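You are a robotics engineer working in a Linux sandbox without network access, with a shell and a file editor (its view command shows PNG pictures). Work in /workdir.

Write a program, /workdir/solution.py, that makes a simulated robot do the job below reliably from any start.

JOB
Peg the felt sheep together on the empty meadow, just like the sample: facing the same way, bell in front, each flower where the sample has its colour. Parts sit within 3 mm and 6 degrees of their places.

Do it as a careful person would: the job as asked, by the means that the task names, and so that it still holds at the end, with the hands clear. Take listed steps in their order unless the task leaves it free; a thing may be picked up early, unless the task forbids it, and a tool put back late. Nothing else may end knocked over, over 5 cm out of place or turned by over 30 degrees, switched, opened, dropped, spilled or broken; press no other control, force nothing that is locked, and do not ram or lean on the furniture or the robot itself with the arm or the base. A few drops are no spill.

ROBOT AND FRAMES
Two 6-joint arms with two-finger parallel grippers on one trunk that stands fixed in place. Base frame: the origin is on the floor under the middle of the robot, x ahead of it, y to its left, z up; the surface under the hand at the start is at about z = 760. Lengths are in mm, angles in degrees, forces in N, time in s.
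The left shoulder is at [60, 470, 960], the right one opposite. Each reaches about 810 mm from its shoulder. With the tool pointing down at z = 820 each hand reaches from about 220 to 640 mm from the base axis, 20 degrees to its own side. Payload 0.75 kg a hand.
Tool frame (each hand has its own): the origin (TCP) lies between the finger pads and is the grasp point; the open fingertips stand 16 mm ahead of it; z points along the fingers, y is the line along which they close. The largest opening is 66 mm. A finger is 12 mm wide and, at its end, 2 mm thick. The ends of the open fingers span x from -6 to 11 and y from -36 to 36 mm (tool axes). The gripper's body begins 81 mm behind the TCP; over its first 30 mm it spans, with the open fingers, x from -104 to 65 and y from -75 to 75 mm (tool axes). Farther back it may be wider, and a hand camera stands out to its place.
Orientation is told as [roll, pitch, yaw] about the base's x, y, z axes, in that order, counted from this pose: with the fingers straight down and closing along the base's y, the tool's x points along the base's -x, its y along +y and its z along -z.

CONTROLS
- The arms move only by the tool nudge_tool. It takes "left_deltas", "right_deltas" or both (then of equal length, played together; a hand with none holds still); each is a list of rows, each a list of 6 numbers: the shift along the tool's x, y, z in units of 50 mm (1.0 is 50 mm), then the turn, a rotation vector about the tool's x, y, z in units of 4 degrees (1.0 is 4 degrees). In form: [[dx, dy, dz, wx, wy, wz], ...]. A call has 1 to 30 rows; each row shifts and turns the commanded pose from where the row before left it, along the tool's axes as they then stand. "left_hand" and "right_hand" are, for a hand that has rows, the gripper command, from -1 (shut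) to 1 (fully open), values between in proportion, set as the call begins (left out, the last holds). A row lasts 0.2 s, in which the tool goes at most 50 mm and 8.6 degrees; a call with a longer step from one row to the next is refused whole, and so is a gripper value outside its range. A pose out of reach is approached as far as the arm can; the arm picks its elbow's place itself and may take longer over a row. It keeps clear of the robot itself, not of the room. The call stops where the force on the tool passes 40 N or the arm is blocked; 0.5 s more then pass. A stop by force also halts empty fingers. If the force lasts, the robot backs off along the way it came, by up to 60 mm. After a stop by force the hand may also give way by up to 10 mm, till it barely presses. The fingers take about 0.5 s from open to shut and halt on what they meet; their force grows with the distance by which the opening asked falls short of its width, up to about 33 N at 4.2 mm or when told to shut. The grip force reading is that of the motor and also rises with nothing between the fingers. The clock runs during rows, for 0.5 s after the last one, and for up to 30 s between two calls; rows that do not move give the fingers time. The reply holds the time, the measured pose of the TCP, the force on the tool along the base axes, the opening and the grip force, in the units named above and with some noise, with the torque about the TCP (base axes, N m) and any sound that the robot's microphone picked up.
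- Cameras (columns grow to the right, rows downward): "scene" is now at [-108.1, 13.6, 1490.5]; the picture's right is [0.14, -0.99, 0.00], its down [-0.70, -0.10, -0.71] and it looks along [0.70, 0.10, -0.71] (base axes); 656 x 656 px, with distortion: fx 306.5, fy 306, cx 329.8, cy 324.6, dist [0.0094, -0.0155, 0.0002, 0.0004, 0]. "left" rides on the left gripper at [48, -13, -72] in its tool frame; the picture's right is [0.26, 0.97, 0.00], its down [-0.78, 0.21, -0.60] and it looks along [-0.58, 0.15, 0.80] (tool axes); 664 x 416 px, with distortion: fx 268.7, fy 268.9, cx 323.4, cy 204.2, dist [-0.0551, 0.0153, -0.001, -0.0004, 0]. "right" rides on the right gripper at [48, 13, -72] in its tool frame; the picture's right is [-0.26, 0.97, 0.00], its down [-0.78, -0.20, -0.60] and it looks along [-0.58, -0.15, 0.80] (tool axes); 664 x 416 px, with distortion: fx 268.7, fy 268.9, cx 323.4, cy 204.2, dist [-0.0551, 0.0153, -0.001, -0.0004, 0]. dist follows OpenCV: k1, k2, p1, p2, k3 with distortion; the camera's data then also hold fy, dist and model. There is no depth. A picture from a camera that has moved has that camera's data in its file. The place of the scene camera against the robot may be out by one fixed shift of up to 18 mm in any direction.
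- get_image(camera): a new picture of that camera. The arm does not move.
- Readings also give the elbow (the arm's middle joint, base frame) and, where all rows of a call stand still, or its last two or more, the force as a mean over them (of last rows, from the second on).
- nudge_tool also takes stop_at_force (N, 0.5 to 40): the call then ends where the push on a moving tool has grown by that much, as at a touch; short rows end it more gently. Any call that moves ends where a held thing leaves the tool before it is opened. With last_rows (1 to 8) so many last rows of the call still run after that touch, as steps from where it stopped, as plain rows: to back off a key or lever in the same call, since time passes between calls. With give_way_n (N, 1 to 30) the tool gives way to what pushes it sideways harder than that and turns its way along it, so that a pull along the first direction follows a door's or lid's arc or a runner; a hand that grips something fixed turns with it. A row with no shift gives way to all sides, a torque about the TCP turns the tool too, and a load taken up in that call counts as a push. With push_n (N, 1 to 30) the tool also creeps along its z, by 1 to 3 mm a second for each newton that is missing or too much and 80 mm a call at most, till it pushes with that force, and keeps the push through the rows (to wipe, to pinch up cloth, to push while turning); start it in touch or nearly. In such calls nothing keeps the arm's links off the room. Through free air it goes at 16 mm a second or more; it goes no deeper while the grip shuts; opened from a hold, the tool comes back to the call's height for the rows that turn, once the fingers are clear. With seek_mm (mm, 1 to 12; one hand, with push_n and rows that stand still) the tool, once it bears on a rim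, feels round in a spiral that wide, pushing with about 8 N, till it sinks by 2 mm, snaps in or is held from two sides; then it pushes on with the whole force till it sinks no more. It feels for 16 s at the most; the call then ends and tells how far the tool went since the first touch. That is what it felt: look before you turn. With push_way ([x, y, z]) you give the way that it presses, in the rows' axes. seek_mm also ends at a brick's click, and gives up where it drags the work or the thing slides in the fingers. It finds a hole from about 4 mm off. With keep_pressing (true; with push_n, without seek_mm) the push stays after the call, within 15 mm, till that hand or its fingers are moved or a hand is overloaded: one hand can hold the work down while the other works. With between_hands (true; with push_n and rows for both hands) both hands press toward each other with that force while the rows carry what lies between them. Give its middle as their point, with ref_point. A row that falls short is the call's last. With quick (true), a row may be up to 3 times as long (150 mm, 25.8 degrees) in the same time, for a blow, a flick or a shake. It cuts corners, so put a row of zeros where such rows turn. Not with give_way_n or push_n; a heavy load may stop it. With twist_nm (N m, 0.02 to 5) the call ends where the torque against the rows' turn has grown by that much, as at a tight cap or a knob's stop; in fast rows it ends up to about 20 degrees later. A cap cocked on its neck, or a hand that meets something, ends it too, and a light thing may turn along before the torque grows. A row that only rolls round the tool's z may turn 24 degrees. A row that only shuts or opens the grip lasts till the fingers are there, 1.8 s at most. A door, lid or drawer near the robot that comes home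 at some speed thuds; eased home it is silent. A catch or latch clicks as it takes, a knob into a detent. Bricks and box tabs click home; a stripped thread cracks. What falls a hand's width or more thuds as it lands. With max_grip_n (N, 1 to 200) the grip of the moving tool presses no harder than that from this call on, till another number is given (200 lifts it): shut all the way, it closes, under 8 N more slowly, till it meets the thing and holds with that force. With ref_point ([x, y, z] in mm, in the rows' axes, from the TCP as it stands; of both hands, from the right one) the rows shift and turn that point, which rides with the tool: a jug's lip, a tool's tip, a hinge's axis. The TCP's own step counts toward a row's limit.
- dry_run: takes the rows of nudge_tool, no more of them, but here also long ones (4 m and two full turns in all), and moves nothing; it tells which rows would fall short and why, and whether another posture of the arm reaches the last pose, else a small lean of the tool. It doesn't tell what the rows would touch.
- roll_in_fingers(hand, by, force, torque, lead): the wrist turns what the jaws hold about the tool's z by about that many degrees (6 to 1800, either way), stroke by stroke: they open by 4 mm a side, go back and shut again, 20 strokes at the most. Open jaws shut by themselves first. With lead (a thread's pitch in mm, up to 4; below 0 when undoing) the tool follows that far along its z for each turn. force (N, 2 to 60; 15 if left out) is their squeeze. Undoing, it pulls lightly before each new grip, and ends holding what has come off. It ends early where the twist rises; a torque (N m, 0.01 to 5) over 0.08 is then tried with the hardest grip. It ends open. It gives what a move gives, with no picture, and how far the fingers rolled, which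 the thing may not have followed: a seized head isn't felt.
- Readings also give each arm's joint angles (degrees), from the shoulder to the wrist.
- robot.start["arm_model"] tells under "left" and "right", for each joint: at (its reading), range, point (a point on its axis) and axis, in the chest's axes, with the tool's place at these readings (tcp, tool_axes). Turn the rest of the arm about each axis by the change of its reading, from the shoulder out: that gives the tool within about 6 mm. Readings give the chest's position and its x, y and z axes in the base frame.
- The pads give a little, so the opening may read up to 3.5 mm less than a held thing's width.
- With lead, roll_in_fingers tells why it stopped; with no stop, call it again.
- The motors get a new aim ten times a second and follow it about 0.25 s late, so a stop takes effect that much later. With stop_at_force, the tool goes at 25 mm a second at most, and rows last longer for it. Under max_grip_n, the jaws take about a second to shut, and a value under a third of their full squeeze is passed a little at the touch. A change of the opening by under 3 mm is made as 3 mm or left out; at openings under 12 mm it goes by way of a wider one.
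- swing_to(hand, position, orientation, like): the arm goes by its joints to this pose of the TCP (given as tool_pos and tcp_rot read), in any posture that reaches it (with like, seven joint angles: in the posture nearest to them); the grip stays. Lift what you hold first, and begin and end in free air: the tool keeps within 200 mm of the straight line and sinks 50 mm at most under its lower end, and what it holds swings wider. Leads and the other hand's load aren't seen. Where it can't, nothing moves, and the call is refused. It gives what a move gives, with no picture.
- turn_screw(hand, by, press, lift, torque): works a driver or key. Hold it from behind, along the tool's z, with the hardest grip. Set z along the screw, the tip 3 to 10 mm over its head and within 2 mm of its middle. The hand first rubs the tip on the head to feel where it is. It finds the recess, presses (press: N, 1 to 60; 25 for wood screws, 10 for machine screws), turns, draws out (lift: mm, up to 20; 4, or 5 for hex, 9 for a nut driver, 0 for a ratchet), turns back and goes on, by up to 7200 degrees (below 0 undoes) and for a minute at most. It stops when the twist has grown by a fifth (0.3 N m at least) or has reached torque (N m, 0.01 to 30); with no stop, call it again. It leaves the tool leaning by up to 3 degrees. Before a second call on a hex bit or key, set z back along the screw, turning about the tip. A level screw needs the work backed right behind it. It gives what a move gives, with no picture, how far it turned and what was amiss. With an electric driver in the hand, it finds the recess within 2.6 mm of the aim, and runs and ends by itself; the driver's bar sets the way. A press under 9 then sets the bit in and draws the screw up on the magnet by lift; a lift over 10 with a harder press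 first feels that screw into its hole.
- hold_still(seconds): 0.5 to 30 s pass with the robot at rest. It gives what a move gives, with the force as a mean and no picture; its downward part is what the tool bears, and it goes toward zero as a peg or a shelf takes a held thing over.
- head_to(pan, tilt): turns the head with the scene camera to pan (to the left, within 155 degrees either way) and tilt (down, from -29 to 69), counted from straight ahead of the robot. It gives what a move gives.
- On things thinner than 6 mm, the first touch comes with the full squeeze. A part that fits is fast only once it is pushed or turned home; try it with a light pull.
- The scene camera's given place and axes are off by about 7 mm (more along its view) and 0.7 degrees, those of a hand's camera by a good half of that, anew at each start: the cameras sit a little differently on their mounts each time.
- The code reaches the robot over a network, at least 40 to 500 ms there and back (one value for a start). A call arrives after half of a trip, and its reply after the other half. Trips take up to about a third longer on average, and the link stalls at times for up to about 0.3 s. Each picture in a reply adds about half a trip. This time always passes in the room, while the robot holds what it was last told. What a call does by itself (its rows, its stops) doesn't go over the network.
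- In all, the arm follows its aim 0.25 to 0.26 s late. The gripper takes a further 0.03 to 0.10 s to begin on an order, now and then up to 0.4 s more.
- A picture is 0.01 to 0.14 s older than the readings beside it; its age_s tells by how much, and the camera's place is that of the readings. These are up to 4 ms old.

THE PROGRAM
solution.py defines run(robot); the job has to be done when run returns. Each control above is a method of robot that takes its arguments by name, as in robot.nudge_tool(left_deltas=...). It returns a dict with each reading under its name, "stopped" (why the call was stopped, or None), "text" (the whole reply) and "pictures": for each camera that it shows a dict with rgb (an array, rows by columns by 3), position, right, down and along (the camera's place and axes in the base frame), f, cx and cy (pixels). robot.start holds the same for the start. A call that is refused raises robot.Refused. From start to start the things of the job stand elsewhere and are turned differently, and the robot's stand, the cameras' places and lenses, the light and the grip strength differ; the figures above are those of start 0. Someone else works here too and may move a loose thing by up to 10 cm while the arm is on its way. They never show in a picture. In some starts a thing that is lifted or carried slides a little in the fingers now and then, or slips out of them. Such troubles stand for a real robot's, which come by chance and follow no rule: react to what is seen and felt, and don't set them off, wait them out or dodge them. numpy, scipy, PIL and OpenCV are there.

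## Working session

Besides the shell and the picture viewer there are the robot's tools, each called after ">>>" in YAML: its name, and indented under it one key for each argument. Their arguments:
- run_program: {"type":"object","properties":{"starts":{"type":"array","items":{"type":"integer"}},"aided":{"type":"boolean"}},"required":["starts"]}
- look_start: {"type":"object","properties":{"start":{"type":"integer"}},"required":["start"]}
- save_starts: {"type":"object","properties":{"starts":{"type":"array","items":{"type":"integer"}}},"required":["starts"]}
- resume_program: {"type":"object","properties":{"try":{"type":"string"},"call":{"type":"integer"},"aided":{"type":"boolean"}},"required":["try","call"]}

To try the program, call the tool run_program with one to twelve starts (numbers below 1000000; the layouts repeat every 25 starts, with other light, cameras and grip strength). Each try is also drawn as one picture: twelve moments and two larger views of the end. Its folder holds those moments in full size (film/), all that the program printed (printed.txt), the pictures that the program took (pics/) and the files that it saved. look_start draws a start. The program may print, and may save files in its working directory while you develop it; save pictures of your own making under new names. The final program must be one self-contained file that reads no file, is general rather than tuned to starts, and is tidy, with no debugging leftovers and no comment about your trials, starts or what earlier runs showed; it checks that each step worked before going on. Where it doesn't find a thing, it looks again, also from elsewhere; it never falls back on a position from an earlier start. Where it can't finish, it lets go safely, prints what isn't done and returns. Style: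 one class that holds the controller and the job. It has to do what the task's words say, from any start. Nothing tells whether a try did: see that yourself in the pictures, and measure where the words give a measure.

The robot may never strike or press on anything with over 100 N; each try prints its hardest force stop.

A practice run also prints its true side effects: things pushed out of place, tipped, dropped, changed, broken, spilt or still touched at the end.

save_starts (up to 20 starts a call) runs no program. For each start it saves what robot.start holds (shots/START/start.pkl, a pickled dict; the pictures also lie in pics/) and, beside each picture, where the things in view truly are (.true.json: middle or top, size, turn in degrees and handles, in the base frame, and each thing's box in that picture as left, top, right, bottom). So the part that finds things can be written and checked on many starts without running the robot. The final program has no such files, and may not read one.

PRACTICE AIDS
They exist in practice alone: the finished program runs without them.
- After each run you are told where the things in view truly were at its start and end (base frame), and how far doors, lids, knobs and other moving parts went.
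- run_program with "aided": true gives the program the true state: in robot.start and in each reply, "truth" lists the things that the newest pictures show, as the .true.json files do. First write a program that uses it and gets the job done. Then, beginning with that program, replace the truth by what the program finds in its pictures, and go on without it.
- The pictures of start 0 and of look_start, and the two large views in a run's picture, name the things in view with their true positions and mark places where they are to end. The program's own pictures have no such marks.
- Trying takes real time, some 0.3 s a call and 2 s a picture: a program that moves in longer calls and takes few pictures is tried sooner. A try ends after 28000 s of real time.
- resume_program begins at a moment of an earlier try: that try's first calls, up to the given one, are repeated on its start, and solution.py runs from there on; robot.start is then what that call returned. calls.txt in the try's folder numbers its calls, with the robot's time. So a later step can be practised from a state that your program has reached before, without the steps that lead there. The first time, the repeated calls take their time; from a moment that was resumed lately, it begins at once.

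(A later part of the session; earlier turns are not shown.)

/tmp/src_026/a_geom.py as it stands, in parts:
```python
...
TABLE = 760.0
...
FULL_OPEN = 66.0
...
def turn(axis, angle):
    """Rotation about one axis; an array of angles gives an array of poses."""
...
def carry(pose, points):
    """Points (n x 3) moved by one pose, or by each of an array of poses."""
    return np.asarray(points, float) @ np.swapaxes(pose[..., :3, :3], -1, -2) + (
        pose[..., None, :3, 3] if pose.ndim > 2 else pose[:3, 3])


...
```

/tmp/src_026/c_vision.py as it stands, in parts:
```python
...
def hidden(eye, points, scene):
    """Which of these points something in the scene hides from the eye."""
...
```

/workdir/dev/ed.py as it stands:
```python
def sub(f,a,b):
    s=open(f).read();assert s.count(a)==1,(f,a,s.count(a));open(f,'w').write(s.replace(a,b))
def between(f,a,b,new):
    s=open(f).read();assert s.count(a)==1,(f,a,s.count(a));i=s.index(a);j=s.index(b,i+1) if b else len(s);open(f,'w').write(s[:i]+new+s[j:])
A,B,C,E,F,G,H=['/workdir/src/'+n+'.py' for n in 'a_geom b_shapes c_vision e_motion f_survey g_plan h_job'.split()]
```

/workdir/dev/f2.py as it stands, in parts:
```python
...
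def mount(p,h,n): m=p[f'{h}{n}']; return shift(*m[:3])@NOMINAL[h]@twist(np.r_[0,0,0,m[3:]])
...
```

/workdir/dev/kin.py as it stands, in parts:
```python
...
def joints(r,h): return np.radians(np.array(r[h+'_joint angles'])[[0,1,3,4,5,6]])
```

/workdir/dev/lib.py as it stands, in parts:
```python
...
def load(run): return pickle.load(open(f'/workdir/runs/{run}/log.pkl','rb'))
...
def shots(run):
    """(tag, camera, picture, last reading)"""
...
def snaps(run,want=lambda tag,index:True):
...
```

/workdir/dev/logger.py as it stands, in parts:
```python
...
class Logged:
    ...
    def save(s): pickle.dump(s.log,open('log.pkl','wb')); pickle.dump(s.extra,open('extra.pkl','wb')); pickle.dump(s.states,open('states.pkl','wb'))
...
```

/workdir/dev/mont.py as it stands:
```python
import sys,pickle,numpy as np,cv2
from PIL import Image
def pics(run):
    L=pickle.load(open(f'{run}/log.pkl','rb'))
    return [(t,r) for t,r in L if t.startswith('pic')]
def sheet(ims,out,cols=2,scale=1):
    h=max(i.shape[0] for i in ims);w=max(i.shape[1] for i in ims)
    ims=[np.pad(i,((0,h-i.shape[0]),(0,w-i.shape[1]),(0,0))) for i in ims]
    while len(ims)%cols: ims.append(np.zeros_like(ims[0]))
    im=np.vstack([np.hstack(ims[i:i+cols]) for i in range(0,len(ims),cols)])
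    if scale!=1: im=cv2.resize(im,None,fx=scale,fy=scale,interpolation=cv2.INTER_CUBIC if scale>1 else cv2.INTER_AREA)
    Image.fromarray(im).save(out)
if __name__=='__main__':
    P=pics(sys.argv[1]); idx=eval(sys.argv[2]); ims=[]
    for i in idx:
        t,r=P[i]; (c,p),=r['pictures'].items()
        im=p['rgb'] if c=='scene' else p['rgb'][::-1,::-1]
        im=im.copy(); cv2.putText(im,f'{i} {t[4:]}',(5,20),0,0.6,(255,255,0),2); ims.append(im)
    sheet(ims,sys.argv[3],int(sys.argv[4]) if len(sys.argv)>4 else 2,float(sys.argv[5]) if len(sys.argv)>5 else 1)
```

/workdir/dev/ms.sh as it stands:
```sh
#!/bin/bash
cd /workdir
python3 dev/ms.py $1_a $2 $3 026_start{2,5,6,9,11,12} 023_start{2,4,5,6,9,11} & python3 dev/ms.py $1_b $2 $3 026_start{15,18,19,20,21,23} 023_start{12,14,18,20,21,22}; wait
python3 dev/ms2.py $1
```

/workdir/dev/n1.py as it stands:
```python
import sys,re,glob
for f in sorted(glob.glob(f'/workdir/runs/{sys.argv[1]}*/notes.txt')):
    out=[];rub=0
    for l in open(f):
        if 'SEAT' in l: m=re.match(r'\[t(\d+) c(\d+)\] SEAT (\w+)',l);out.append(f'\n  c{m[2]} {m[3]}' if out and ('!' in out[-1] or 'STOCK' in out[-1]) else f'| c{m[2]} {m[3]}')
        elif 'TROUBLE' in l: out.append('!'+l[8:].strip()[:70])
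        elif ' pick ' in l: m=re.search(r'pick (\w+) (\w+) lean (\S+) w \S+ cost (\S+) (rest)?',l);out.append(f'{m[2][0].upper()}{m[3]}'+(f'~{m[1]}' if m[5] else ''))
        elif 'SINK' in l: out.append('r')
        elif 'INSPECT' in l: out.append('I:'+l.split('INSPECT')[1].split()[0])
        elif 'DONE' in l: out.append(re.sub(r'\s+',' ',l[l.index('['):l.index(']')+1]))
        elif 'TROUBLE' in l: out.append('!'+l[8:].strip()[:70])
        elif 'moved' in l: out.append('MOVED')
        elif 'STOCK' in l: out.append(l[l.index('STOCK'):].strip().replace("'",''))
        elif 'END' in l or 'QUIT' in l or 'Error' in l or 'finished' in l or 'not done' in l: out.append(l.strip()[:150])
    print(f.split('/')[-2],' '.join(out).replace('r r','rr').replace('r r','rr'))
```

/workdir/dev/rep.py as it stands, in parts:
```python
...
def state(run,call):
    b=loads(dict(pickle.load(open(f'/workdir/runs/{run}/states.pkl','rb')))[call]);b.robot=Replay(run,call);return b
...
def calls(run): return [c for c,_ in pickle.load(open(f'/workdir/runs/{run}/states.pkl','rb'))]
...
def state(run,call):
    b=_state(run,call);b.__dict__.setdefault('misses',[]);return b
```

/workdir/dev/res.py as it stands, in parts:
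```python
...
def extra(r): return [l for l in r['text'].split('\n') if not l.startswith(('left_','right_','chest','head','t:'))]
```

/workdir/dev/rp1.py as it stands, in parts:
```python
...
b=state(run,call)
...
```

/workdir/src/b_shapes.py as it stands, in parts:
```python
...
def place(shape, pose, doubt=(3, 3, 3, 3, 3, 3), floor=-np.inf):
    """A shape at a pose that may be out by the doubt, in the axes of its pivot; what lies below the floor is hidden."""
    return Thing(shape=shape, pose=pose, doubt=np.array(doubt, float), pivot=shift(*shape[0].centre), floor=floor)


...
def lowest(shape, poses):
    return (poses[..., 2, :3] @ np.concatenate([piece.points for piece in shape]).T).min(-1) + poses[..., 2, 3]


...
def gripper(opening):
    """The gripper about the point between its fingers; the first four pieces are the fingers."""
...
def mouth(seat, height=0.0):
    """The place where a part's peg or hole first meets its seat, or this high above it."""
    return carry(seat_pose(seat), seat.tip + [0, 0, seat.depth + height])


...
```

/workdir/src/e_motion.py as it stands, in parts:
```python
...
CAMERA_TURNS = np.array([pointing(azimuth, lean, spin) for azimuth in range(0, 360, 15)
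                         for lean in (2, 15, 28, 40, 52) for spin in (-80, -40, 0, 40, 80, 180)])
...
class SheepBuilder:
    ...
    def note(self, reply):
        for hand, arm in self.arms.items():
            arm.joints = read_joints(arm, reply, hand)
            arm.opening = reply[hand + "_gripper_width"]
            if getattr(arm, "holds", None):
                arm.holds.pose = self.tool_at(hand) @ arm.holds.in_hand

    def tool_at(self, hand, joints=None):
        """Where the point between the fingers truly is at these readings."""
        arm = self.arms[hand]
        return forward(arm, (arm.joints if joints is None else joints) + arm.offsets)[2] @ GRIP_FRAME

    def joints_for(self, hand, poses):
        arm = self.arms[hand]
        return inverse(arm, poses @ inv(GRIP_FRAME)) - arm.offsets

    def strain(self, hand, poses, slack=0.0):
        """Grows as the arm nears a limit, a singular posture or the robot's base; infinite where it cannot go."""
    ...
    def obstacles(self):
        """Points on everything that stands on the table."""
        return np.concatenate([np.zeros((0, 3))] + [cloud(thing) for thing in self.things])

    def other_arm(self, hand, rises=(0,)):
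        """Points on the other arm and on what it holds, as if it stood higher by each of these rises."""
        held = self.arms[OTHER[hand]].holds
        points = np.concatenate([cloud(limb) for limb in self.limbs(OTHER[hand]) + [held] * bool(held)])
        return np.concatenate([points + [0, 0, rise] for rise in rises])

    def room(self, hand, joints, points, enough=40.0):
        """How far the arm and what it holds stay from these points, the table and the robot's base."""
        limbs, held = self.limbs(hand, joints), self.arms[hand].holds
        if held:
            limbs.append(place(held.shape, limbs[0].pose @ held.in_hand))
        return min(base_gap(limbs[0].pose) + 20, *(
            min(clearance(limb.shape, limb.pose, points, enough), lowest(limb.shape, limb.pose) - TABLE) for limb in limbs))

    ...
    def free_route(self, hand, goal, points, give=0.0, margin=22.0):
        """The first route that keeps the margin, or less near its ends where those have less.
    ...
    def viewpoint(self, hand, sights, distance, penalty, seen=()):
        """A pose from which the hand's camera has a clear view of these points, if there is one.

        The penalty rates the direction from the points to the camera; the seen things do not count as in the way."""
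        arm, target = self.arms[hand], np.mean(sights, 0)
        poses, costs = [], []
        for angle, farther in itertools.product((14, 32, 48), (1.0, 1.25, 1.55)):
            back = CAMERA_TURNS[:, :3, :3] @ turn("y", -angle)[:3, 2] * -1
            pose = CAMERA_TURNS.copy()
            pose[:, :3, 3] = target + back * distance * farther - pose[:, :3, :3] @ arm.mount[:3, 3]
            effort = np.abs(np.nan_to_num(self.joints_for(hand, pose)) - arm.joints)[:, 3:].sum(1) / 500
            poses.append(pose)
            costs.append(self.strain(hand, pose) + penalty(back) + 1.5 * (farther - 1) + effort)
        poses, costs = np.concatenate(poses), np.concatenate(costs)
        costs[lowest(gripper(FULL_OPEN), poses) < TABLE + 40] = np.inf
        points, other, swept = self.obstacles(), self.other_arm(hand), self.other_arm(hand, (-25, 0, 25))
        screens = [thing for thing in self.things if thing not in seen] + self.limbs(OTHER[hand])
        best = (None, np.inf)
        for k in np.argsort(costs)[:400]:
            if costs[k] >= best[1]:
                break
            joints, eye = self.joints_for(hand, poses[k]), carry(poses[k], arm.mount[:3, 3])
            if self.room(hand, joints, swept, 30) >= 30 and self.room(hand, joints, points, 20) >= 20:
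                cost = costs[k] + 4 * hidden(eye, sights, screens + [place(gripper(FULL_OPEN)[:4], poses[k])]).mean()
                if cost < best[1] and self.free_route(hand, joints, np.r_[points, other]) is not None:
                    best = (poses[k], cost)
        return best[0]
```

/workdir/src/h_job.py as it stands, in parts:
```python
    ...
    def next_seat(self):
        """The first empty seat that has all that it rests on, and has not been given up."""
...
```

```bash
cd /workdir; sed -n 170,226p runs/026_start15/notes.txt | cut -c1-200; cat dev/aa.py; cat dev/rep.py
```

```text
[t878 c375]   meas w 0.89 m 0.80 n 105 seat [ 0.   0.4  0.  -0.   0.2  0.2] hand [ 0.7  0.3 -1.  -0.4  3.1 -0.3] rel [-0.3 -4.1  7.5 -2.6  1.5 45.1] apart 0
   edge [1.2 1.9 1.7] dz 0.0 F [1.0, 1.2, -0.5]
   PRESS leg [2.2 5. ] [-0.3 -0.3 -7. ] F [0.8, 1.2, -0.8] sag [ 0.1 -1.7 -0.1 -0.2  0.5  0.5]
[t887 c380]   meas w 0.83 m 0.75 n 81 seat [-0.2 -1.1 -0.2  0.1 -0.2  0. ] hand [-0.9 -0.1 -0.6  0.4 -3.9 -0. ] rel [-0.3  3.1 -5.7  3.1 -2.7 45.5]
   PRESS leg [ 1.2 15. ] [  1.4   0.6 -11.8] F [-1.2, -2.1, 0.4] sag [ 0.1 -1.7 -0.1 -0.2  0.5  0.5]
[t891 c383]   meas w 0.80 m 0.71 n 56 seat [-1.3  2.4 -0.1 -0.1 -0.  -1. ] hand [ 0.6 -0.   0.6  0.7 -3.4 -0. ] rel [  0.3   5.9 -12.3   5.4  -4.3  45.9]
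   SINK [ 2.2  5.  15. ] [  4.6  -3.8 -12.3] False
  NOVIEW
[t898 c388]   meas w 0.85 m 0.82 n 104 seat [ 0.2  0.9  0.5  0.   0.4 -0.3] hand [-0.1 -0.1  0.7  0.1  8.1  1.6] rel [-1.2 -6.3  5.4 -7.1  4.4 43.7] apart 0
   edge [ 0.6 -0.   0.2] dz 0.0 F [0.3, -0.6, -0.8]
   PRESS leg [2.2 7. ] [ 1.4  0.1 -6.9] F [-0.6, 0.0, -0.8] sag [ 0.1 -1.7 -0.1 -0.4  0.5  0.6]
[t909 c393]   meas w 0.82 m 0.80 n 82 seat [ 1.5  0.5 -0.5 -0.  -0.5  0.2] hand [-0.2  0.2 -0.1  0.2 -2.9 -0.3] rel [ 0.4  2.8 -6.1  2.  -2.  45.6]
   PRESS leg [ 1.2 15. ] [  1.6  -0.1 -12.8] F [-0.2, -0.9, 1.9] sag [ 0.1 -1.7 -0.1 -0.4  0.5  0.6]
[t913 c396]   meas w 0.81 m 0.76 n 57 seat [-0.9  1.2 -0.   0.   0.  -0.6] hand [ 0.3 -0.2  0.5 -0.1 -1.8  0.1] rel [ -0.5   4.3 -13.2   3.4  -2.5  46.3]
   SINK [ 2.2  7.  15. ] [  3.7  -2.2 -13.2] False
  NOVIEW
[t920 c401]   meas w 0.86 m 0.86 n 102 seat [ 0.5  0.1  0.3 -0.1  0.3  0.3] hand [-0.5 -0.1  0.6 -0.5  5.8 -0. ] rel [-1.5 -5.2  6.3 -4.9  3.1 44.9] apart 0
   edge [-0.1  0.8 -0.2] dz 0.0 F [-0.8, -0.6, -0.2]
   PRESS leg [1. 6.] [ 0.2 -0.2 -6.8] F [-0.2, -0.7, -0.8] sag [ 0.1 -1.8  0.3 -0.5  0.2  0.7]
[t930 c406]   meas w 0.82 m 0.86 n 78 seat [-0.  -0.4 -0.2 -0.  -0.3 -0.1] hand [-0.2  0.1  0.1  0.3 -3.4  0.1] rel [-0.2  3.2 -6.5  2.4 -2.3 45.4]
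   PRESS leg [ 1.2 15. ] [  1.7  -0.1 -13.6] F [-0.7, 0.1, 1.0] sag [ 0.1 -1.8  0.3 -0.5  0.2  0.7]
[t934 c409]   meas w 0.81 m 0.77 n 53 seat [-0.8  2.1 -0.1  0.2 -0.1 -0.7] hand [-0.1 -0.1  0.2  0.2 -2.5  0.2] rel [  0.3   5.5 -13.4   4.2  -3.4  46. ]
   SINK [ 1.  6. 15.] [  4.2  -3.5 -13.4] False
  NOVIEW
[t941 c414]   meas w 0.83 m 0.82 n 85 seat [ 1.2  1.1 -0.2 -0.1  0.3  0.2] hand [ 0.1 -0.   0.1 -0.   6.3  0.7] rel [ 1.5 -5.4  4.6 -5.4  3.1 44.2] apart 0
   edge [ 0.7  0.7 -0.3] dz 0.0 F [0.3, 0.3, -1.3]
   PRESS leg [3. 6.] [-1.  -0.1 -5.8] F [-2.5, -2.3, -1.5] sag [ 0.1 -2.   0.4 -0.4  0.1  0.7]
[t955 c421]   meas w 0.83 m 0.90 n 79 seat [-2.  -0.1  0.4 -0.1 -0.2 -0.6] hand [-0.1 -0.  -0.   0.  -2.1 -0.1] rel [-0.6  2.6 -6.1  1.4 -1.7 46.2]
   PRESS leg [ 1.2 15. ] [  0.8   0.3 -13.8] F [0.5, 1.0, -1.4] sag [ 0.1 -2.   0.4 -0.4  0.1  0.7]
[t959 c424]   meas w 0.81 m 0.77 n 54 seat [-1.3  1.2 -0.2 -0.  -0.  -1.1] hand [-0.   0.2  0.4  0.6 -2.9 -0.2] rel [ -0.3   4.8 -13.7   3.3  -3.3  47. ]
   SINK [ 3.  6. 15.] [  3.9  -2.8 -13.7] False
  NOVIEW
[t966 c429]   meas w 0.84 m 0.87 n 101 seat [0.3 0.  0.2 0.  0.2 0.4] hand [ 0.2 -0.1 -0.5 -0.6  4.6  0.2] rel [-0.3 -4.4  7.5 -3.7  2.5 44.8] apart 0
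   edge [1.1 1.7 1.8] dz 0.0 F [1.8, 1.8, -0.4]
   PRESS leg [1.5 8. ] [-0.2 -0.7 -8.8] F [1.0, 0.9, 0.0] sag [ 0.1 -1.9  0.6 -0.4 -0.   0.6]
[t976 c434]   meas w 0.83 m 0.80 n 71 seat [-0.7  0.2  0.1  0.1 -0.2 -0.4] hand [-1.   0.1 -0.6 -0.1 -0.1 -0.2] rel [ 0.2  1.7 -7.8 -0.3 -1.4 46.3]
   PRESS leg [ 1.2 15. ] [  1.3   0.  -12.8] F [-0.5, -0.4, 0.7] sag [ 0.1 -1.9  0.6 -0.4 -0.   0.6]
[t980 c437]   meas w 0.81 m 0.77 n 52 seat [ 0.   0.6  0.   0.  -0.1 -0.3] hand [ 0.6 -0.1  0.7  0.3 -4.5 -0.1] rel [ -0.1   5.  -13.6   3.6  -3.3  46.8]
   SINK [ 1.5  8.  15. ] [  3.9  -3.1 -13.6] False
  NOVIEW
[t987 c442]   meas w 0.85 m 0.83 n 103 seat [-0.4  0.3 -0.  -0.1  0.3 -0.2] hand [ 0.7  0.1 -0.8 -1.2  4.2 -1.1] rel [-0.  -4.   4.9 -3.4  2.2 46.7] apart 0
   edge [-0.5 -0.4 -0.2] dz 0.0 F [-0.1, 0.7, -0.2]
   PRESS leg [2.2 6. ] [-0.6 -0.9 -7. ] F [2.0, 0.8, -1.2] sag [ 0.  -2.   0.6 -0.2  0.1  0.6]
[t997 c447]   meas w 0.83 m 0.81 n 81 seat [-1.  -1.3 -0.2  0.1 -0.2 -0.1] hand [-0.2  0.1 -0.3  0.3 -3.5 -0.4] rel [-0.3  3.  -6.3  2.5 -2.8 45.9]
   PRESS leg [ 1.2 15. ] [  0.6   0.3 -13. ] F [-1.7, -0.9, 0.7] sag [ 0.  -2.   0.6 -0.2  0.1  0.6]
[t1001 c450]   meas w 0.80 m 0.72 n 54 seat [-1.7  2.5 -0.1  0.3  0.  -1.2] hand [-0.4  0.2 -0.2  0.7 -1.4 -0.3] rel [  0.5   4.5 -12.4   3.   -4.1  46.8]
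   SINK [ 2.2  6.  15. ] [  3.1  -3.3 -12.4] False
  NOVIEW
[t1008 c455]   meas w 0.85 m 0.85 n 104 seat [-0.6 -0.3  0.2 -0.2  0.2 -0.1] hand [ 1.  -0.2 -0.  -1.4  4.5  0.1] rel [-0.9 -4.6  5.6 -3.8  3.1 45.6] apart 0
   edge [ 1.1  0.3 -0.7] dz 0.0 F [0.9, 1.4, -0.8]
   PRESS leg [3. 8.] [-0.5 -0.4 -9.6] F [-0.7, 0.6, -1.1] sag [ 0.  -2.1  0.9 -0.4 -0.2  0.8]
[t1018 c460]   meas w 0.83 m 0.74 n 62 seat [-0.8 -1.   0.  -0.  -0.2  0.2] hand [-0.7 -0.  -0.2  0.5 -4.8 -0.2] rel [-0.1  4.3 -8.8  3.9 -3.4 45.2]
   SINK [ 3.  8. 15.] [ 3.3 -2.7 -8.8] False
TROUBLE the leg part does not go in @ _run_code <module> advance put_down insert
the leg part does not go in; looking again
[t1021 c461] LETGO {'left': (66.1, False), 'right': (9.8, True)}
  hold [ 0.7 -0.1  0.3 -0.6  5.   0.2] 9.8
exec(open('/workdir/dev/lib.py').read())
b=SheepBuilder(Record(start=start_of(5)))
rows=[]
for f in sorted(glob.glob('runs/02[0-9]*/log.pkl')):
    run=f.split('/')[1];L=load(run);last=None
    for k,(t,r) in enumerate(L):
        if t=='nudge_tool' and 'left_tool_pos' in r:
            hit='other arm' in r['text']
            if norm(np.subtract(r['left_tool_pos'],r['right_tool_pos']))>330 and not hit: continue
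            key=np.round(np.r_[r['left_tool_pos'],r['right_tool_pos']]/6)
            if last is not None and (key==last).all() and not hit: continue
            last=key
            b.note(r)
            A,B=b.limbs('left'),b.limbs('right')
            d=[[clearance(x.shape,x.pose,cloud(y),150) for y in B] for x in A]
            if hit or np.min(d)<60: rows.append((np.min(d),run,k+1,hit,np.round(d).ravel(),[r['left_joint angles'],r['right_joint angles'],r['left_gripper_width'],r['right_gripper_width']]))
rows.sort(key=lambda r:r[0])
for r in rows[:40]: print(round(r[0],1),*r[1:5])
print([ (round(r[0],1),r[1],r[2],r[4]) for r in rows if r[3]],len(rows))
pickle.dump(rows,open('/tmp/aa.pkl','wb'))
exec(open('/workdir/dev/lib.py').read())
class Replay:
    Refused=RuntimeError
    def __init__(s,run,call):
        s.L=load(run);s.k=call;P=iter(shots(run));s.P={k:next(P) for k,(t,r) in enumerate(s.L) if t.startswith('pic')}
    def nudge_tool(s,**k):
        t,r=s.L[s.k]
        if t!='nudge_tool': raise EOFError(f'desync at {s.k}')
        s.k+=1;return r
    def get_image(s,camera):
        while s.k not in s.P: s.k+=1
        t,h,p,r=s.P[s.k];s.k+=1
        if h!=camera: raise EOFError(f'desync pic at {s.k}')
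        return {'pictures':{h:p}}
def state(run,call):
    b=loads(dict(pickle.load(open(f'/workdir/runs/{run}/states.pkl','rb')))[call]);b.robot=Replay(run,call);return b
def views_of(b,run,a,z):
    """views of the pictures taken between two calls"""
    L=load(run);P=iter(shots(run));out=[];keep=b.robot
    for k,(t,r) in enumerate(L):
        if t.startswith('pic'):
            tag,h,p,last=next(P)
            if a<=k<z and h!='scene':
                b.note(last);b.robot=Record(get_image=lambda camera:{'pictures':{h:p}});out.append(b.look(h))
    b.robot=keep;return out
def calls(run): return [c for c,_ in pickle.load(open(f'/workdir/runs/{run}/states.pkl','rb'))]
_state=state
def state(run,call):
    b=_state(run,call);b.__dict__.setdefault('misses',[]);return b
```

```bash
cd /workdir; (bash dev/ms.sh new - leg,flower > /tmp/ms_new.txt 2>&1 &) ; python3 dev/n1.py 026_start19 | cut -c1-1500; grep -n "TROUBLE" runs/026_start19/notes.txt
```

```text
026_start19 I:body I:ear I:ear STOCK ............... [] missing [] 
  c42 yellow L35/35 r [1.3 4.6] | c79 pink L30/31 r [0.7 1.4] | c113 leg R30/31 rr [0.9 0.7] | c167 leg R35/35 rrr [1. 0.8] | c231 blue R25/25 r [1.7 2.2] | c267 leg R40/41 r [0.3 0.6] | c304 leg R40/40 r [0.7 1. ] | c343 orange R20/20 r [1.5 3.3] | c381 body R5/5~body | c400 body R30/30 r [2.3 4.3] | c435 tuft R25/25 rrr [1.5 0.5] | c500 collar R40/39 r [1.4 1.3] | c537 head R45/45 r [2.2 1.1] | c574 ear L20/15~ear | c594 ear L50/24 r [1.5 7.2] | c631 ear L38/21~ear | c651 ear L0/32~ear !the place of the ear part is not where it should be @ advance put_down !the place of the ear part is not where it should be @ review let_go pu !the left arm cannot reach @ <module> review let_go put_away lay travel TypeError: can't multiply sequence by non-int of type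 'numpy.bool' END 1563.4 2781.5725083351135
330:TROUBLE the place of the ear part is not where it should be @ advance put_down insert sink measure
335:TROUBLE the place of the ear part is not where it should be @ review let_go put_away put_down insert measure
336:TROUBLE the left arm cannot reach @ <module> review let_go put_away lay travel
```

```bash
cd /workdir; cat dev/v1.py; sed -n 155,169p runs/026_start15/notes.txt | cut -c1-200; python3 - <<'EOF'
import pickle
exec(open('/workdir/dev/lib.py').read())
X=pickle.load(open('runs/026_start15/extra.pkl','rb'))
print([(i,x[0],[v['index'] for v in x[1]]) for i,x in enumerate(X)][-40:-20])
EOF
```

```text
exec(open('dev/lib.py').read())
S=snaps(sys.argv[1],lambda t,i:eval(sys.argv[2]))
a=int(sys.argv[3]) if len(sys.argv)>3 else 0;b=int(sys.argv[4]) if len(sys.argv)>4 else 999
print(len(S),[(s.tag,s.views[0].index) for s in S[a:b]])
snapsheet(S[a:b],'v_a.png',cols=6,mm=int(sys.argv[5]) if len(sys.argv)>5 else 80,px=250,raw=len(sys.argv)>6)
  spot r 0.65 m 0.98 n 75 [-8.1 -2.4  2.1 -1.2  0.2  1. ]
  spot r 0.62 m 0.99 n 92 [-0.3 -0.3  0.1 -0.1 -0.1  0.1]
   edge [-0.5 -0.4  0.1] dz -3.0 F [-0.6, -0.3, -1.3]
[t847 c355]   grip 9.8 19.9 F [0.8, 2.1, -0.2] q [47. 56. 52.  1. 39.  0.]
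  hold [ 0.4  0.4  0.5  0.6 -2.5 -0.8] 9.8
  onward 0.4 False
  NOVIEW
[t861 c362]   meas w 0.87 m 0.84 n 102 seat [-0.9  1.3  2.6  0.   0.2 -0.6] hand [-0.2 -0.1  0.3  0.4  0.4  1.3] rel [-2.1  2.1  7.4  0.1  0.9 44.3]
  NOVIEW
[t865 c366]   meas w 0.86 m 0.84 n 103 seat [-0.5  0.4 -0.1  0.1 -0.   0. ] hand [ 0.3  0.1 -0.4 -0.6 -0.4 -0.7] rel [ 0.  -0.6  5.7  0.3 -0.1 46.1] apart 0
   edge [ 0.2  0.1 -0. ] dz 0.0 F [-0.8, -0.1, -0.1]
   PRESS leg [1. 5.] [ 1.2 -0.2 -4.1] F [1.1, 0.1, -0.5] sag [ 0.1 -1.7 -0.1 -0.4  0.3  0.5]
[t872 c370]   meas w 0.83 m 0.92 n 82 seat [ 0.8 -0.2  0.2 -0.  -0.2 -0.3] hand [-0.1 -0.  -0.   0.3 -3.9 -0.1] rel [-0.1  3.6 -4.1  3.8 -2.4 46.8]
   SINK [ 1.  5. 15.] [ 3.  -2.  -4.1] False
  NOVIEW
[(105, 'meas leg', [222, 223]), (106, 'meas leg', [224, 225]), (107, 'left leg', [226, 227]), (108, 'spot body', [228]), (109, 'spot body', [229]), (110, 'hold body', [230]), (111, 'meas body', [231, 232]), (112, 'meas body', [234, 235, 233]), (113, 'meas body', [236, 237]), (114, 'meas body', [238, 239]), (115, 'meas body', [240, 241]), (116, 'meas body', [242, 243]), (117, 'left body', [244, 245]), (118, 'spot tuft', [246]), (119, 'spot tuft', [247]), (120, 'hold tuft', [248]), (121, 'meas tuft', [249, 250]), (122, 'meas tuft', [252, 253, 251]), (123, 'meas tuft', [254, 255]), (124, 'meas tuft', [256, 257])]
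```

```bash
cd /workdir; python3 dev/v1.py 026_start15 "t=='meas leg' and 62<i<100" 0 9 90
```

```text
5 [('meas leg', 88), ('meas leg', 91), ('meas leg', 93), ('meas leg', 95), ('meas leg', 97)]
```

View /workdir/v_a.png

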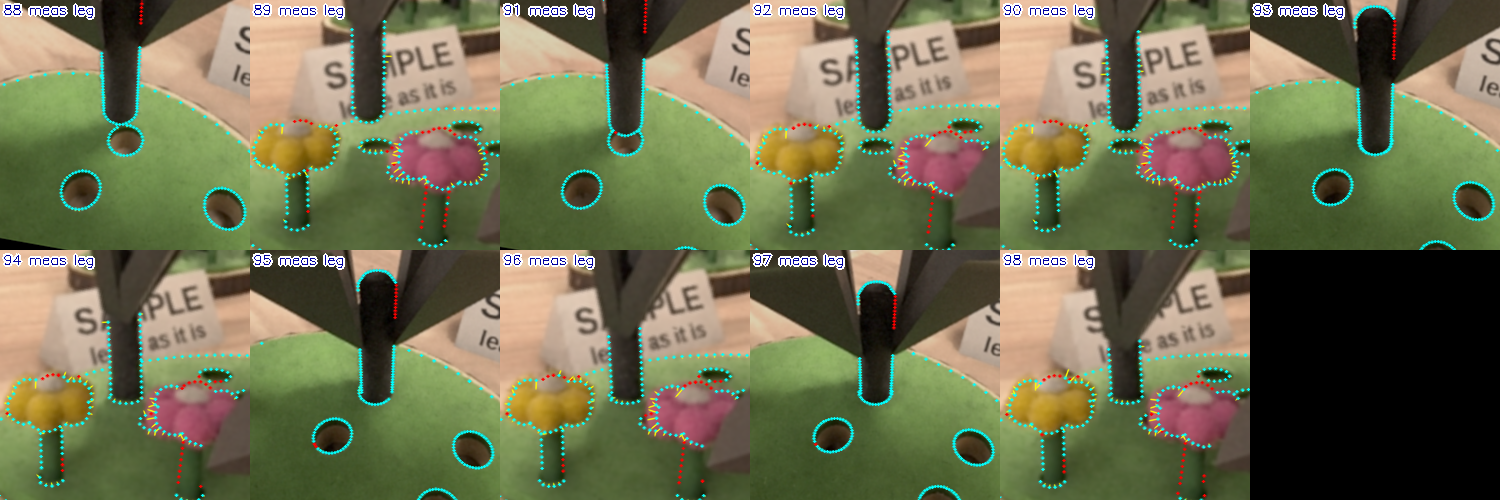

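```bash
cd /workdir; python3 - <<'EOF'
exec(open('/workdir/dev/lib.py').read())
L=load('026_start15')
k=-1
for c,(t,r) in enumerate(L):
    if t.startswith('pic'):
        k+=1
        if 355<c<385: print(c,k,end='; ')
EOF
grep -n "def snaps" -A12 dev/lib.py
```

```text
357 131; 360 132; 361 133; 363 134; 364 135; 365 136; 368 137; 369 138; 372 139; 373 140; 374 141; 378 142; 379 143; 381 144; 382 145; 125:def snaps(run,want=lambda tag,index:True):
126-    S=shots(run);out=[]
127-    def th(d): t=place(d['shape'],d['pose'],floor=d['floor']);t.kind=d['kind'];return t
128-    for e in pickle.load(open(f'/workdir/runs/{run}/extra.pkl','rb')):
129-        tag,vs,things,others,point=e;V=[]
130-        if not want(tag,vs[0]['index']): continue
131-        for d in vs:
132-            v=make_view(S[d['index']][2],d['pose']);v.fingers=[th(f) for f in d['fingers']];v.index=d['index'];V.append(v)
133-        out.append(Record(tag=tag,views=V,things=[th(t) for t in things],others=[th(t) for t in others],point=point))
134-    return out
135:def snapsheet(S,out='v_a.png',cols=6,mm=70,px=270,raw=False):
136-    sheet([tile(v,s.point,mm,px,f'{v.index} {s.tag}')[0] if raw else over(v,s.things,s.point,mm,px,f'{v.index} {s.tag}',s.others) for s in S for v in s.views],out,cols)
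137-def replay(run):
138-    """builder, scene views, hand views of a logged run"""
139-    L=load(run);st=dict(start_of(5));first=[r for t,r in L if 'left_tool_pos' in r][0]
140-    b=SheepBuilder(Record(start=st));S=[];V=[]
141-    for k,(t,h,p,r) in enumerate(shots(run)):
142-        if h=='scene': S.append(make_view(p,given_camera(p)));continue
143-        b.note(r);b.robot.get_image=lambda camera:{'pictures':{h:p}};v=b.look(h);v.index=k;V.append(v)
144-    return b,S,V
```

```bash
cd /workdir; python3 dev/v1.py 026_start15 "t=='meas leg' and 131<i<145" 0 9 130
```

```text
6 [('meas leg', 132), ('meas leg', 135), ('meas leg', 137), ('meas leg', 140), ('meas leg', 142), ('meas leg', 144)]
```

View /workdir/v_a.png

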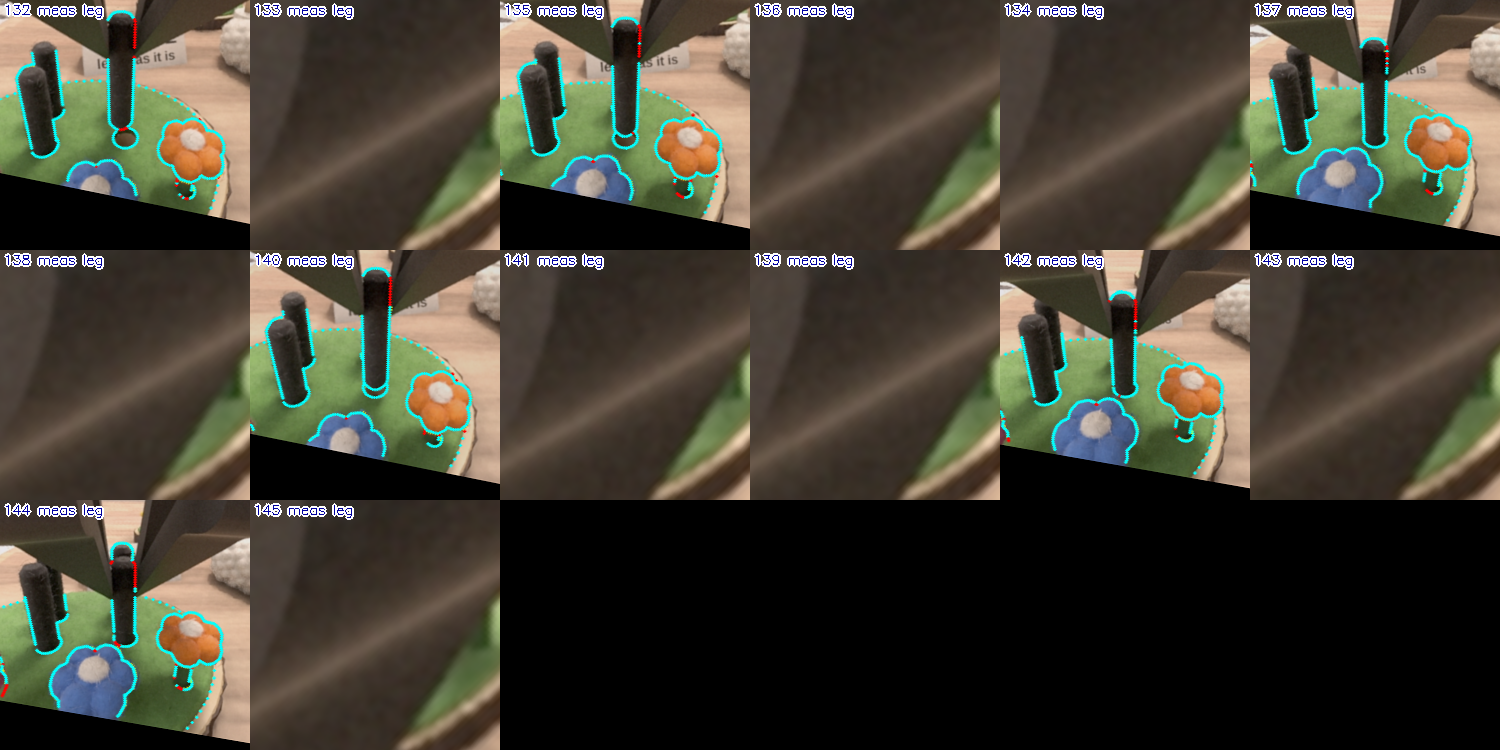

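```bash
cd /workdir; cat dev/rp1.py; sed -n 1,30p dev/lib.py; cat > dev/vp.py <<'EOF'
exec(open('/workdir/dev/rep.py').read())
import time,collections
run='026_start15';c=[c for c in calls(run) if c<360][-1];b=state(run,c);L=load(run)
seat=b.next_seat() ; print(c,seat.kind,mouth(seat))
b.note([r for t,r in L[:360] if t=='nudge_tool'][-1])
print({h:a.joints.round() for h,a in b.arms.items()})
hand='left';arm=b.arms[hand];target=mouth(seat,4)
side=b.tool_at('right')[:3,1]
def penalty(back): return 1 - np.abs(back @ side) + 3 * np.abs(back[:, 2] - 0.4)
poses, costs = [], []
for angle, farther in itertools.product((14, 32, 48), (1.0, 1.25, 1.55)):
    back = CAMERA_TURNS[:, :3, :3] @ turn("y", -angle)[:3, 2] * -1
    pose = CAMERA_TURNS.copy()
    pose[:, :3, 3] = target + back * 140 * farther - pose[:, :3, :3] @ arm.mount[:3, 3]
    effort = np.abs(np.nan_to_num(b.joints_for(hand, pose)) - arm.joints)[:, 3:].sum(1) / 500
    poses.append(pose);costs.append(b.strain(hand, pose) + penalty(back) + 1.5 * (farther - 1) + effort)
poses, costs = np.concatenate(poses), np.concatenate(costs)
costs[lowest(gripper(FULL_OPEN), poses) < TABLE + 40] = np.inf
print(np.isfinite(costs).sum())
points, other,swept = b.obstacles(), b.other_arm(hand),b.other_arm(hand,(-25,0,25))
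t0=time.time();n=0
for i,k in enumerate(np.argsort(costs)[:np.isfinite(costs).sum()]):
    j=b.joints_for(hand,poses[k]);r1=b.room(hand,j,other,40)
    if r1>=30:
        r2=b.room(hand,j,points,20);r3=b.room(hand,j,swept,40)
        if r2>=20:
            n+=1
            if n<15 or n%20==0: print(i,round(costs[k],2),round(r1),round(r3),b.free_route(hand,j,np.r_[points,other]) is not None,(carry(poses[k],arm.mount[:3,3])-target).round(),round(time.time()-t0,1))
print(n)
EOF
python3 dev/vp.py
```

```text
exec(open('/workdir/dev/rep.py').read())
run,call=sys.argv[1],int(sys.argv[2])
b=state(run,call)
old=SheepBuilder.straight
def st(b,hand,goal,*a,**k):
    s=b.strain(hand,goal,4)
    print('straight',b.robot.k,hand,'q',b.joints_for(hand,goal).round(1),'strain',np.round(s,2),'off',b.arms[hand].offsets.round(1))
    if not np.isfinite(s): print('range',b.arms[hand].range.T, 'pos',goal[:3,3],'lean',angle_between(goal[:3,2],np.array(DOWN)))
    return old(b,hand,goal,*a,**k)
SheepBuilder.straight=st
seat=b.next_seat() if len(sys.argv)<4 else b.seats[int(sys.argv[3])]
try: b.advance(seat)
except Exception as e: print(repr(e))
import sys,pickle,glob,json,time
import numpy as np,cv2
from PIL import Image
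np.set_printoptions(precision=2,suppress=True,linewidth=180)
_src=''.join(open(_f).read() for _f in sorted(glob.glob('/workdir/src/*.py')))
open('/tmp/all_src.py','w').write(_src); exec(compile(_src,'/tmp/all_src.py','exec'))
sys.path.insert(0,'/workdir/dev')
from mont import sheet
def load(run): return pickle.load(open(f'/workdir/runs/{run}/log.pkl','rb'))
class Lazy(dict):
    def __init__(s,p,f): super().__init__(p);s.f=f
    def __missing__(s,k): return np.array(Image.open(s.f))[...,:3]
def shots(run):
    """(tag, camera, picture, last reading)"""
    out=[];last=None;L=load(run)
    F=sorted(glob.glob(f'/workdir/runs/{run}/pics/*.png'),key=lambda f:int(f.split('/')[-1].split('_')[0]));F=F[3:] if F[2].split('/')[-1][:3]==F[0].split('/')[-1][:3] else F
    for t,r in L:
        if t.startswith('pic'):
            (h,p),=r['pictures'].items(); out.append((t[4:],h,Lazy(p,F[len(out)]),last))
        elif 'left_tool_pos' in r: last=r
    return out
def draw(view,things,others=(),zoom=4,size=None,centre=None,label='',search=2.5,flip=True):
    lines=[outline(view,t,list(things)+list(others)+list(getattr(view,'fingers',()))) for t in things]
    allp=np.concatenate([l.pixels for l in lines]+[np.zeros((0,2))])
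    if not len(allp): allp=np.array([view.size/2])
    c=(allp.min(0)+allp.max(0))/2 if centre is None else np.array(centre)
    if size is None: size=np.ptp(allp,axis=0)+30
    size=np.broadcast_to(size,2)
    o=c-size/2
    M=np.array([[zoom,0,-o[0]*zoom],[0,zoom,-o[1]*zoom]])
345 leg [ 511.62 -173.03  780.  ]
{'left': array([ 23., -18., 114.,   3.,  73.,  -4.]), 'right': array([ 44.,  41.,  76., -35.,  61.,  98.])}
106
0
```

```bash
cd /workdir; sed -i 's/(1.0, 1.25, 1.55))/(1.0, 1.25, 1.55, 2.0, 2.6))/' dev/vp.py; python3 dev/vp.py; cat /tmp/ms_new.txt
```

```text
345 leg [ 511.62 -173.03  780.  ]
{'left': array([ 23., -18., 114.,   3.,  73.,  -4.]), 'right': array([ 44.,  41.,  76., -35.,  61.,  98.])}
505
28 2.01 40 40 True [ 30. 256. 109.] 0.2
33 2.07 40 32 True [  0. 256. 114.] 0.5
38 2.13 32 25 True [-37. 255. 109.] 0.6
47 2.2 40 40 True [ 44. 246. 126.] 0.9
49 2.21 40 40 True [ 89. 234. 126.] 1.2
53 2.23 40 40 True [-95. 240. 109.] 1.3
54 2.23 40 40 True [-103.  231.  120.] 1.6
56 2.24 40 40 True [  0. 266.  87.] 1.7
66 2.29 40 32 True [-66. 247. 114.] 1.9
68 2.32 38 37 True [-89. 234. 126.] 2.1
76 2.38 33 33 True [-22. 249. 126.] 2.3
81 2.43 40 40 True [-69. 257.  87.] 2.5
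83 2.44 40 32 True [-154.  207.  109.] 2.7
92 2.48 32 19 True [-160.  196.  120.] 2.9
150 2.78 38 27 False [-45. 262.  87.] 7.4
216 3.16 40 40 True [-124.  312.  141.] 8.0
252 3.35 40 40 True [-171.  299.  118.] 8.4
279 3.44 40 40 True [-321.   86.  148.] 8.8
310 3.58 40 40 True [-24. 293. 215.] 9.2
343 3.72 40 40 True [-177.  306.   88.] 9.7
369 3.85 40 40 True [-282.  200.  113.] 10.2
405 4.05 40 40 True [ 22. 253. 261.] 10.7
444 4.31 33 27 True [-237.  157.  227.] 11.2
195
```

```bash
cd /workdir; cat > /tmp/e2.py <<'EOF'
exec(open('dev/ed.py').read())
sub(E,'(1.0, 1.25, 1.55)):','(1.0, 1.25, 1.55, 2.0, 2.6)):')
between(E,'''        best = (None, np.inf)
        for k in np.argsort(costs)[:400]:''','''        return best[0]
''','''        best, blocked = (None, np.inf), 0
        for k in np.argsort(costs)[:1200]:
            if costs[k] >= best[1] or blocked > 25:
                break
            joints, eye = self.joints_for(hand, poses[k]), carry(poses[k], arm.mount[:3, 3])
            if self.room(hand, joints, swept, 30) >= 30 and self.room(hand, joints, points, 20) >= 20:
                cost = costs[k] + 4 * hidden(eye, sights, screens + [place(gripper(FULL_OPEN)[:4], poses[k])]).mean()
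                if cost < best[1] and self.free_route(hand, joints, np.r_[points, other]) is not None:
                    best = (poses[k], cost)
                blocked += cost < best[1]
''')
EOF
python3 /tmp/e2.py; sed -n 312,337p runs/026_start19/notes.txt | cut -c1-220; python3 dev/v1.py 026_start19 "t=='meas ear' and i>262" 0 9 260
```

```text
[t1335 c640]   grip 31.0 8.9 F [-0.5, -0.5, -0.1] q [27. 53. 62. -5. 47. 19.]
  hold [-0.6 -0.2 -0.2 -2.  -3.2 -4.6] 31.0
  onward 10.7 (array([570., 168., 763., -13., -32.,  91.]), False)
   edge [ 2.  -1.3  3.8] dz -4.0 F [0.7, -1.3, 1.0]
  again ear r 0.54 upset False tilt 32 [ 2.2 -3.2  0.3  2.9 -0.2 -4.9] true [([587.0, -34.0, 895.0], -132.0, 8), ([557.0, 162.0, 764.0], 91.0, 31)]
[t1356 c651] SEAT ear 13 try 2
  detours 480 best 6.5 in 25s
[t1356 c651]  pick ear left lean 0/32 w 15.6 cost 8.1 rest [572. 165. 763.]
  spot r 0.67 m 0.91 n 91 [ 0.2  0.5  1.7 -1.  -0.5 -0.2]
  spot r 0.61 m 0.84 n 115 [-0.2 -0.1  1.  -0.1 -0.3 -0.2]
   edge [ 0.7 -1.   0.3] dz -4.9 F [1.0, -1.4, -0.3]
[t1396 c659]   grip 15.0 7.3 F [0.4, 0.4, 0.4] q [  41.   50.   72.  -38.   49. -116.]
  hold [-0.6 -0.1  0.  -0.4  0.  -1. ] 15.0
  onward 8.3 (array([462.,  98., 765.,   0.,   0., -15.]), True)
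[t1422 c669]   meas w 0.55 m 0.66 n 159 seat [-0.1  1.1  5.5 -0.4 -0.6  0.4] hand [-0.1  0.   0.3 -0.   0.1  0.2] rel [-0.2 -0.3  3.1  0.3  0.8 -0.7]
[t1438 c675]   meas w 0.48 m 0.59 n 191 seat [-0.3 -0.6  1.6  0.3  0.3  0.1] hand [ 0.2 -0.  -0.5  0.1 -0.2  0.1] rel [-0.2  0.1  3.6 -0.1 -0.4 -0.3] apart 94
   edge [-0.3  0.3  1.2] dz 0.0 F [-1.2, 0.2, -0.6]
   PRESS ear [1. 5.] [ 1.6  0.3 -2.9] F [0.3, -0.2, 1.0] sag [ 0.1 -1.1 -0.6 -0.3  0.   0.5]
TROUBLE the place of the ear part is not where it should be @ advance put_down insert sink measure
the place of the ear part is not where it should be; looking again
[t1444 c679] LETGO {'left': (15.0, True), 'right': (65.6, False)}
  hold [ 0.1 -0.  -0.2  0.1  8.2 -0.4] 15.0
  detours 480 best 6.5 in 21s
TROUBLE the place of the ear part is not where it should be @ review let_go put_away put_down insert measure
TROUBLE the left arm cannot reach @ <module> review let_go put_away lay travel
   edge [ 0.6 -1.   2.9] dz -4.0 F [0.6, -2.0, 1.5]
0 []Traceback (most recent call last):
  File "/workdir/dev/v1.py", line 5, in <module>
    snapsheet(S[a:b],'v_a.png',cols=6,mm=int(sys.argv[5]) if len(sys.argv)>5 else 80,px=250,raw=len(sys.argv)>6)
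    ~~~~~~~~~^^^^^^^^^^^^^^^^^^^^^^^^^^^^^^^^^^^^^^^^^^^^^^^^^^^^^^^^^^^^^^^^^^^^^^^^^^^^^^^^^^^^^^^^^^^^^^^^^^^
  File "<string>", line 136, in snapsheet
  File "/workdir/dev/mont.py", line 7, in sheet
    h=max(i.shape[0] for i in ims);w=max(i.shape[1] for i in ims)
ValueError: max() iterable argument is empty
```

View /workdir/v_a.png

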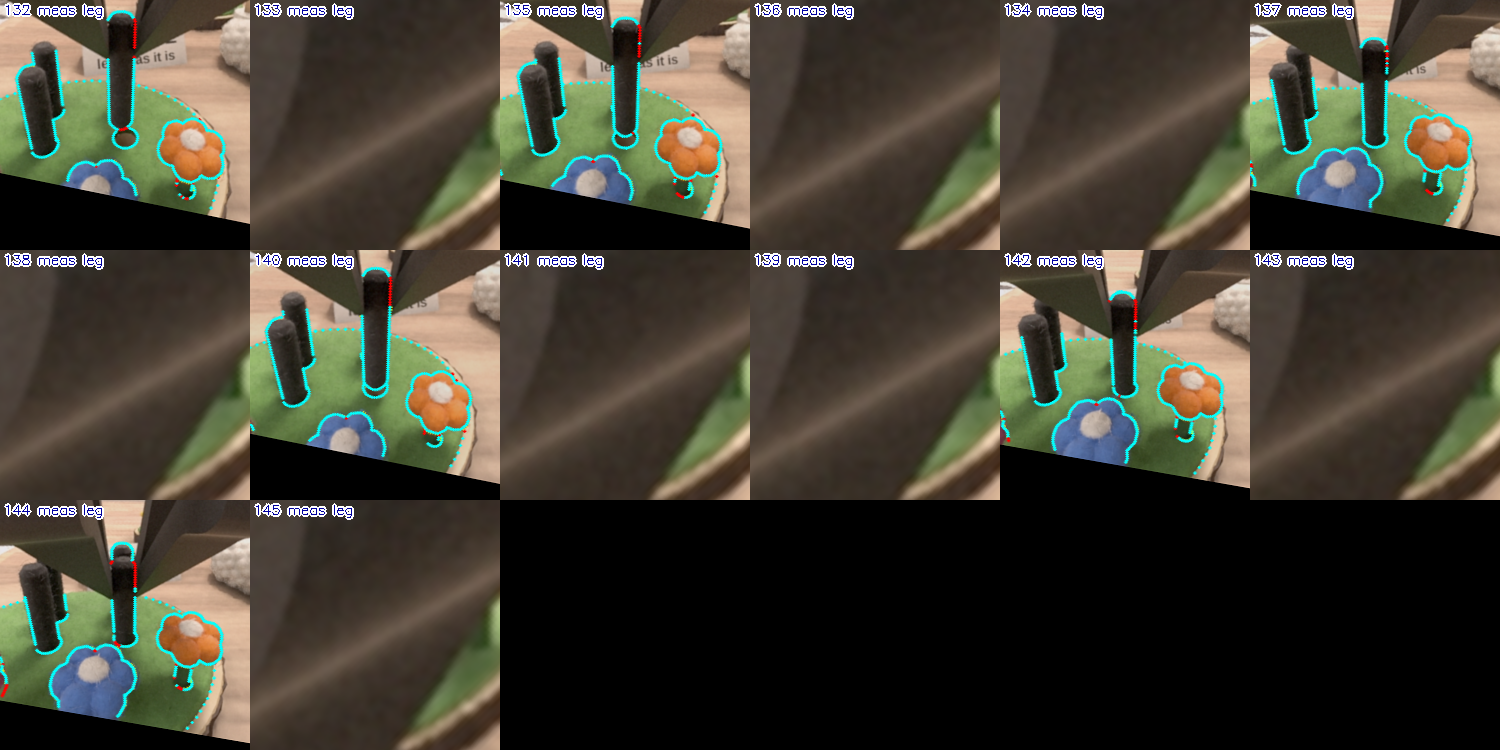

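```bash
cd /workdir; python3 dev/v1.py 026_start19 "t=='meas ear'" -2 99 260; python3 - <<'EOF'
exec(open('/workdir/dev/lib.py').read())
S=shots('026_start19')
v=[x for x in snaps('026_start19',lambda t,i:t=='meas ear')][-1].views
i=max(x.index for x in v);print(i)
ims=[S[k][2]['rgb'] for k in range(i-1,i+3)]
Image.fromarray(np.vstack([np.hstack(ims[:2]),np.hstack(ims[2:])])).save('v_b.png')
EOF
```

```text
6 [('meas ear', 246), ('meas ear', 249)]
250
```

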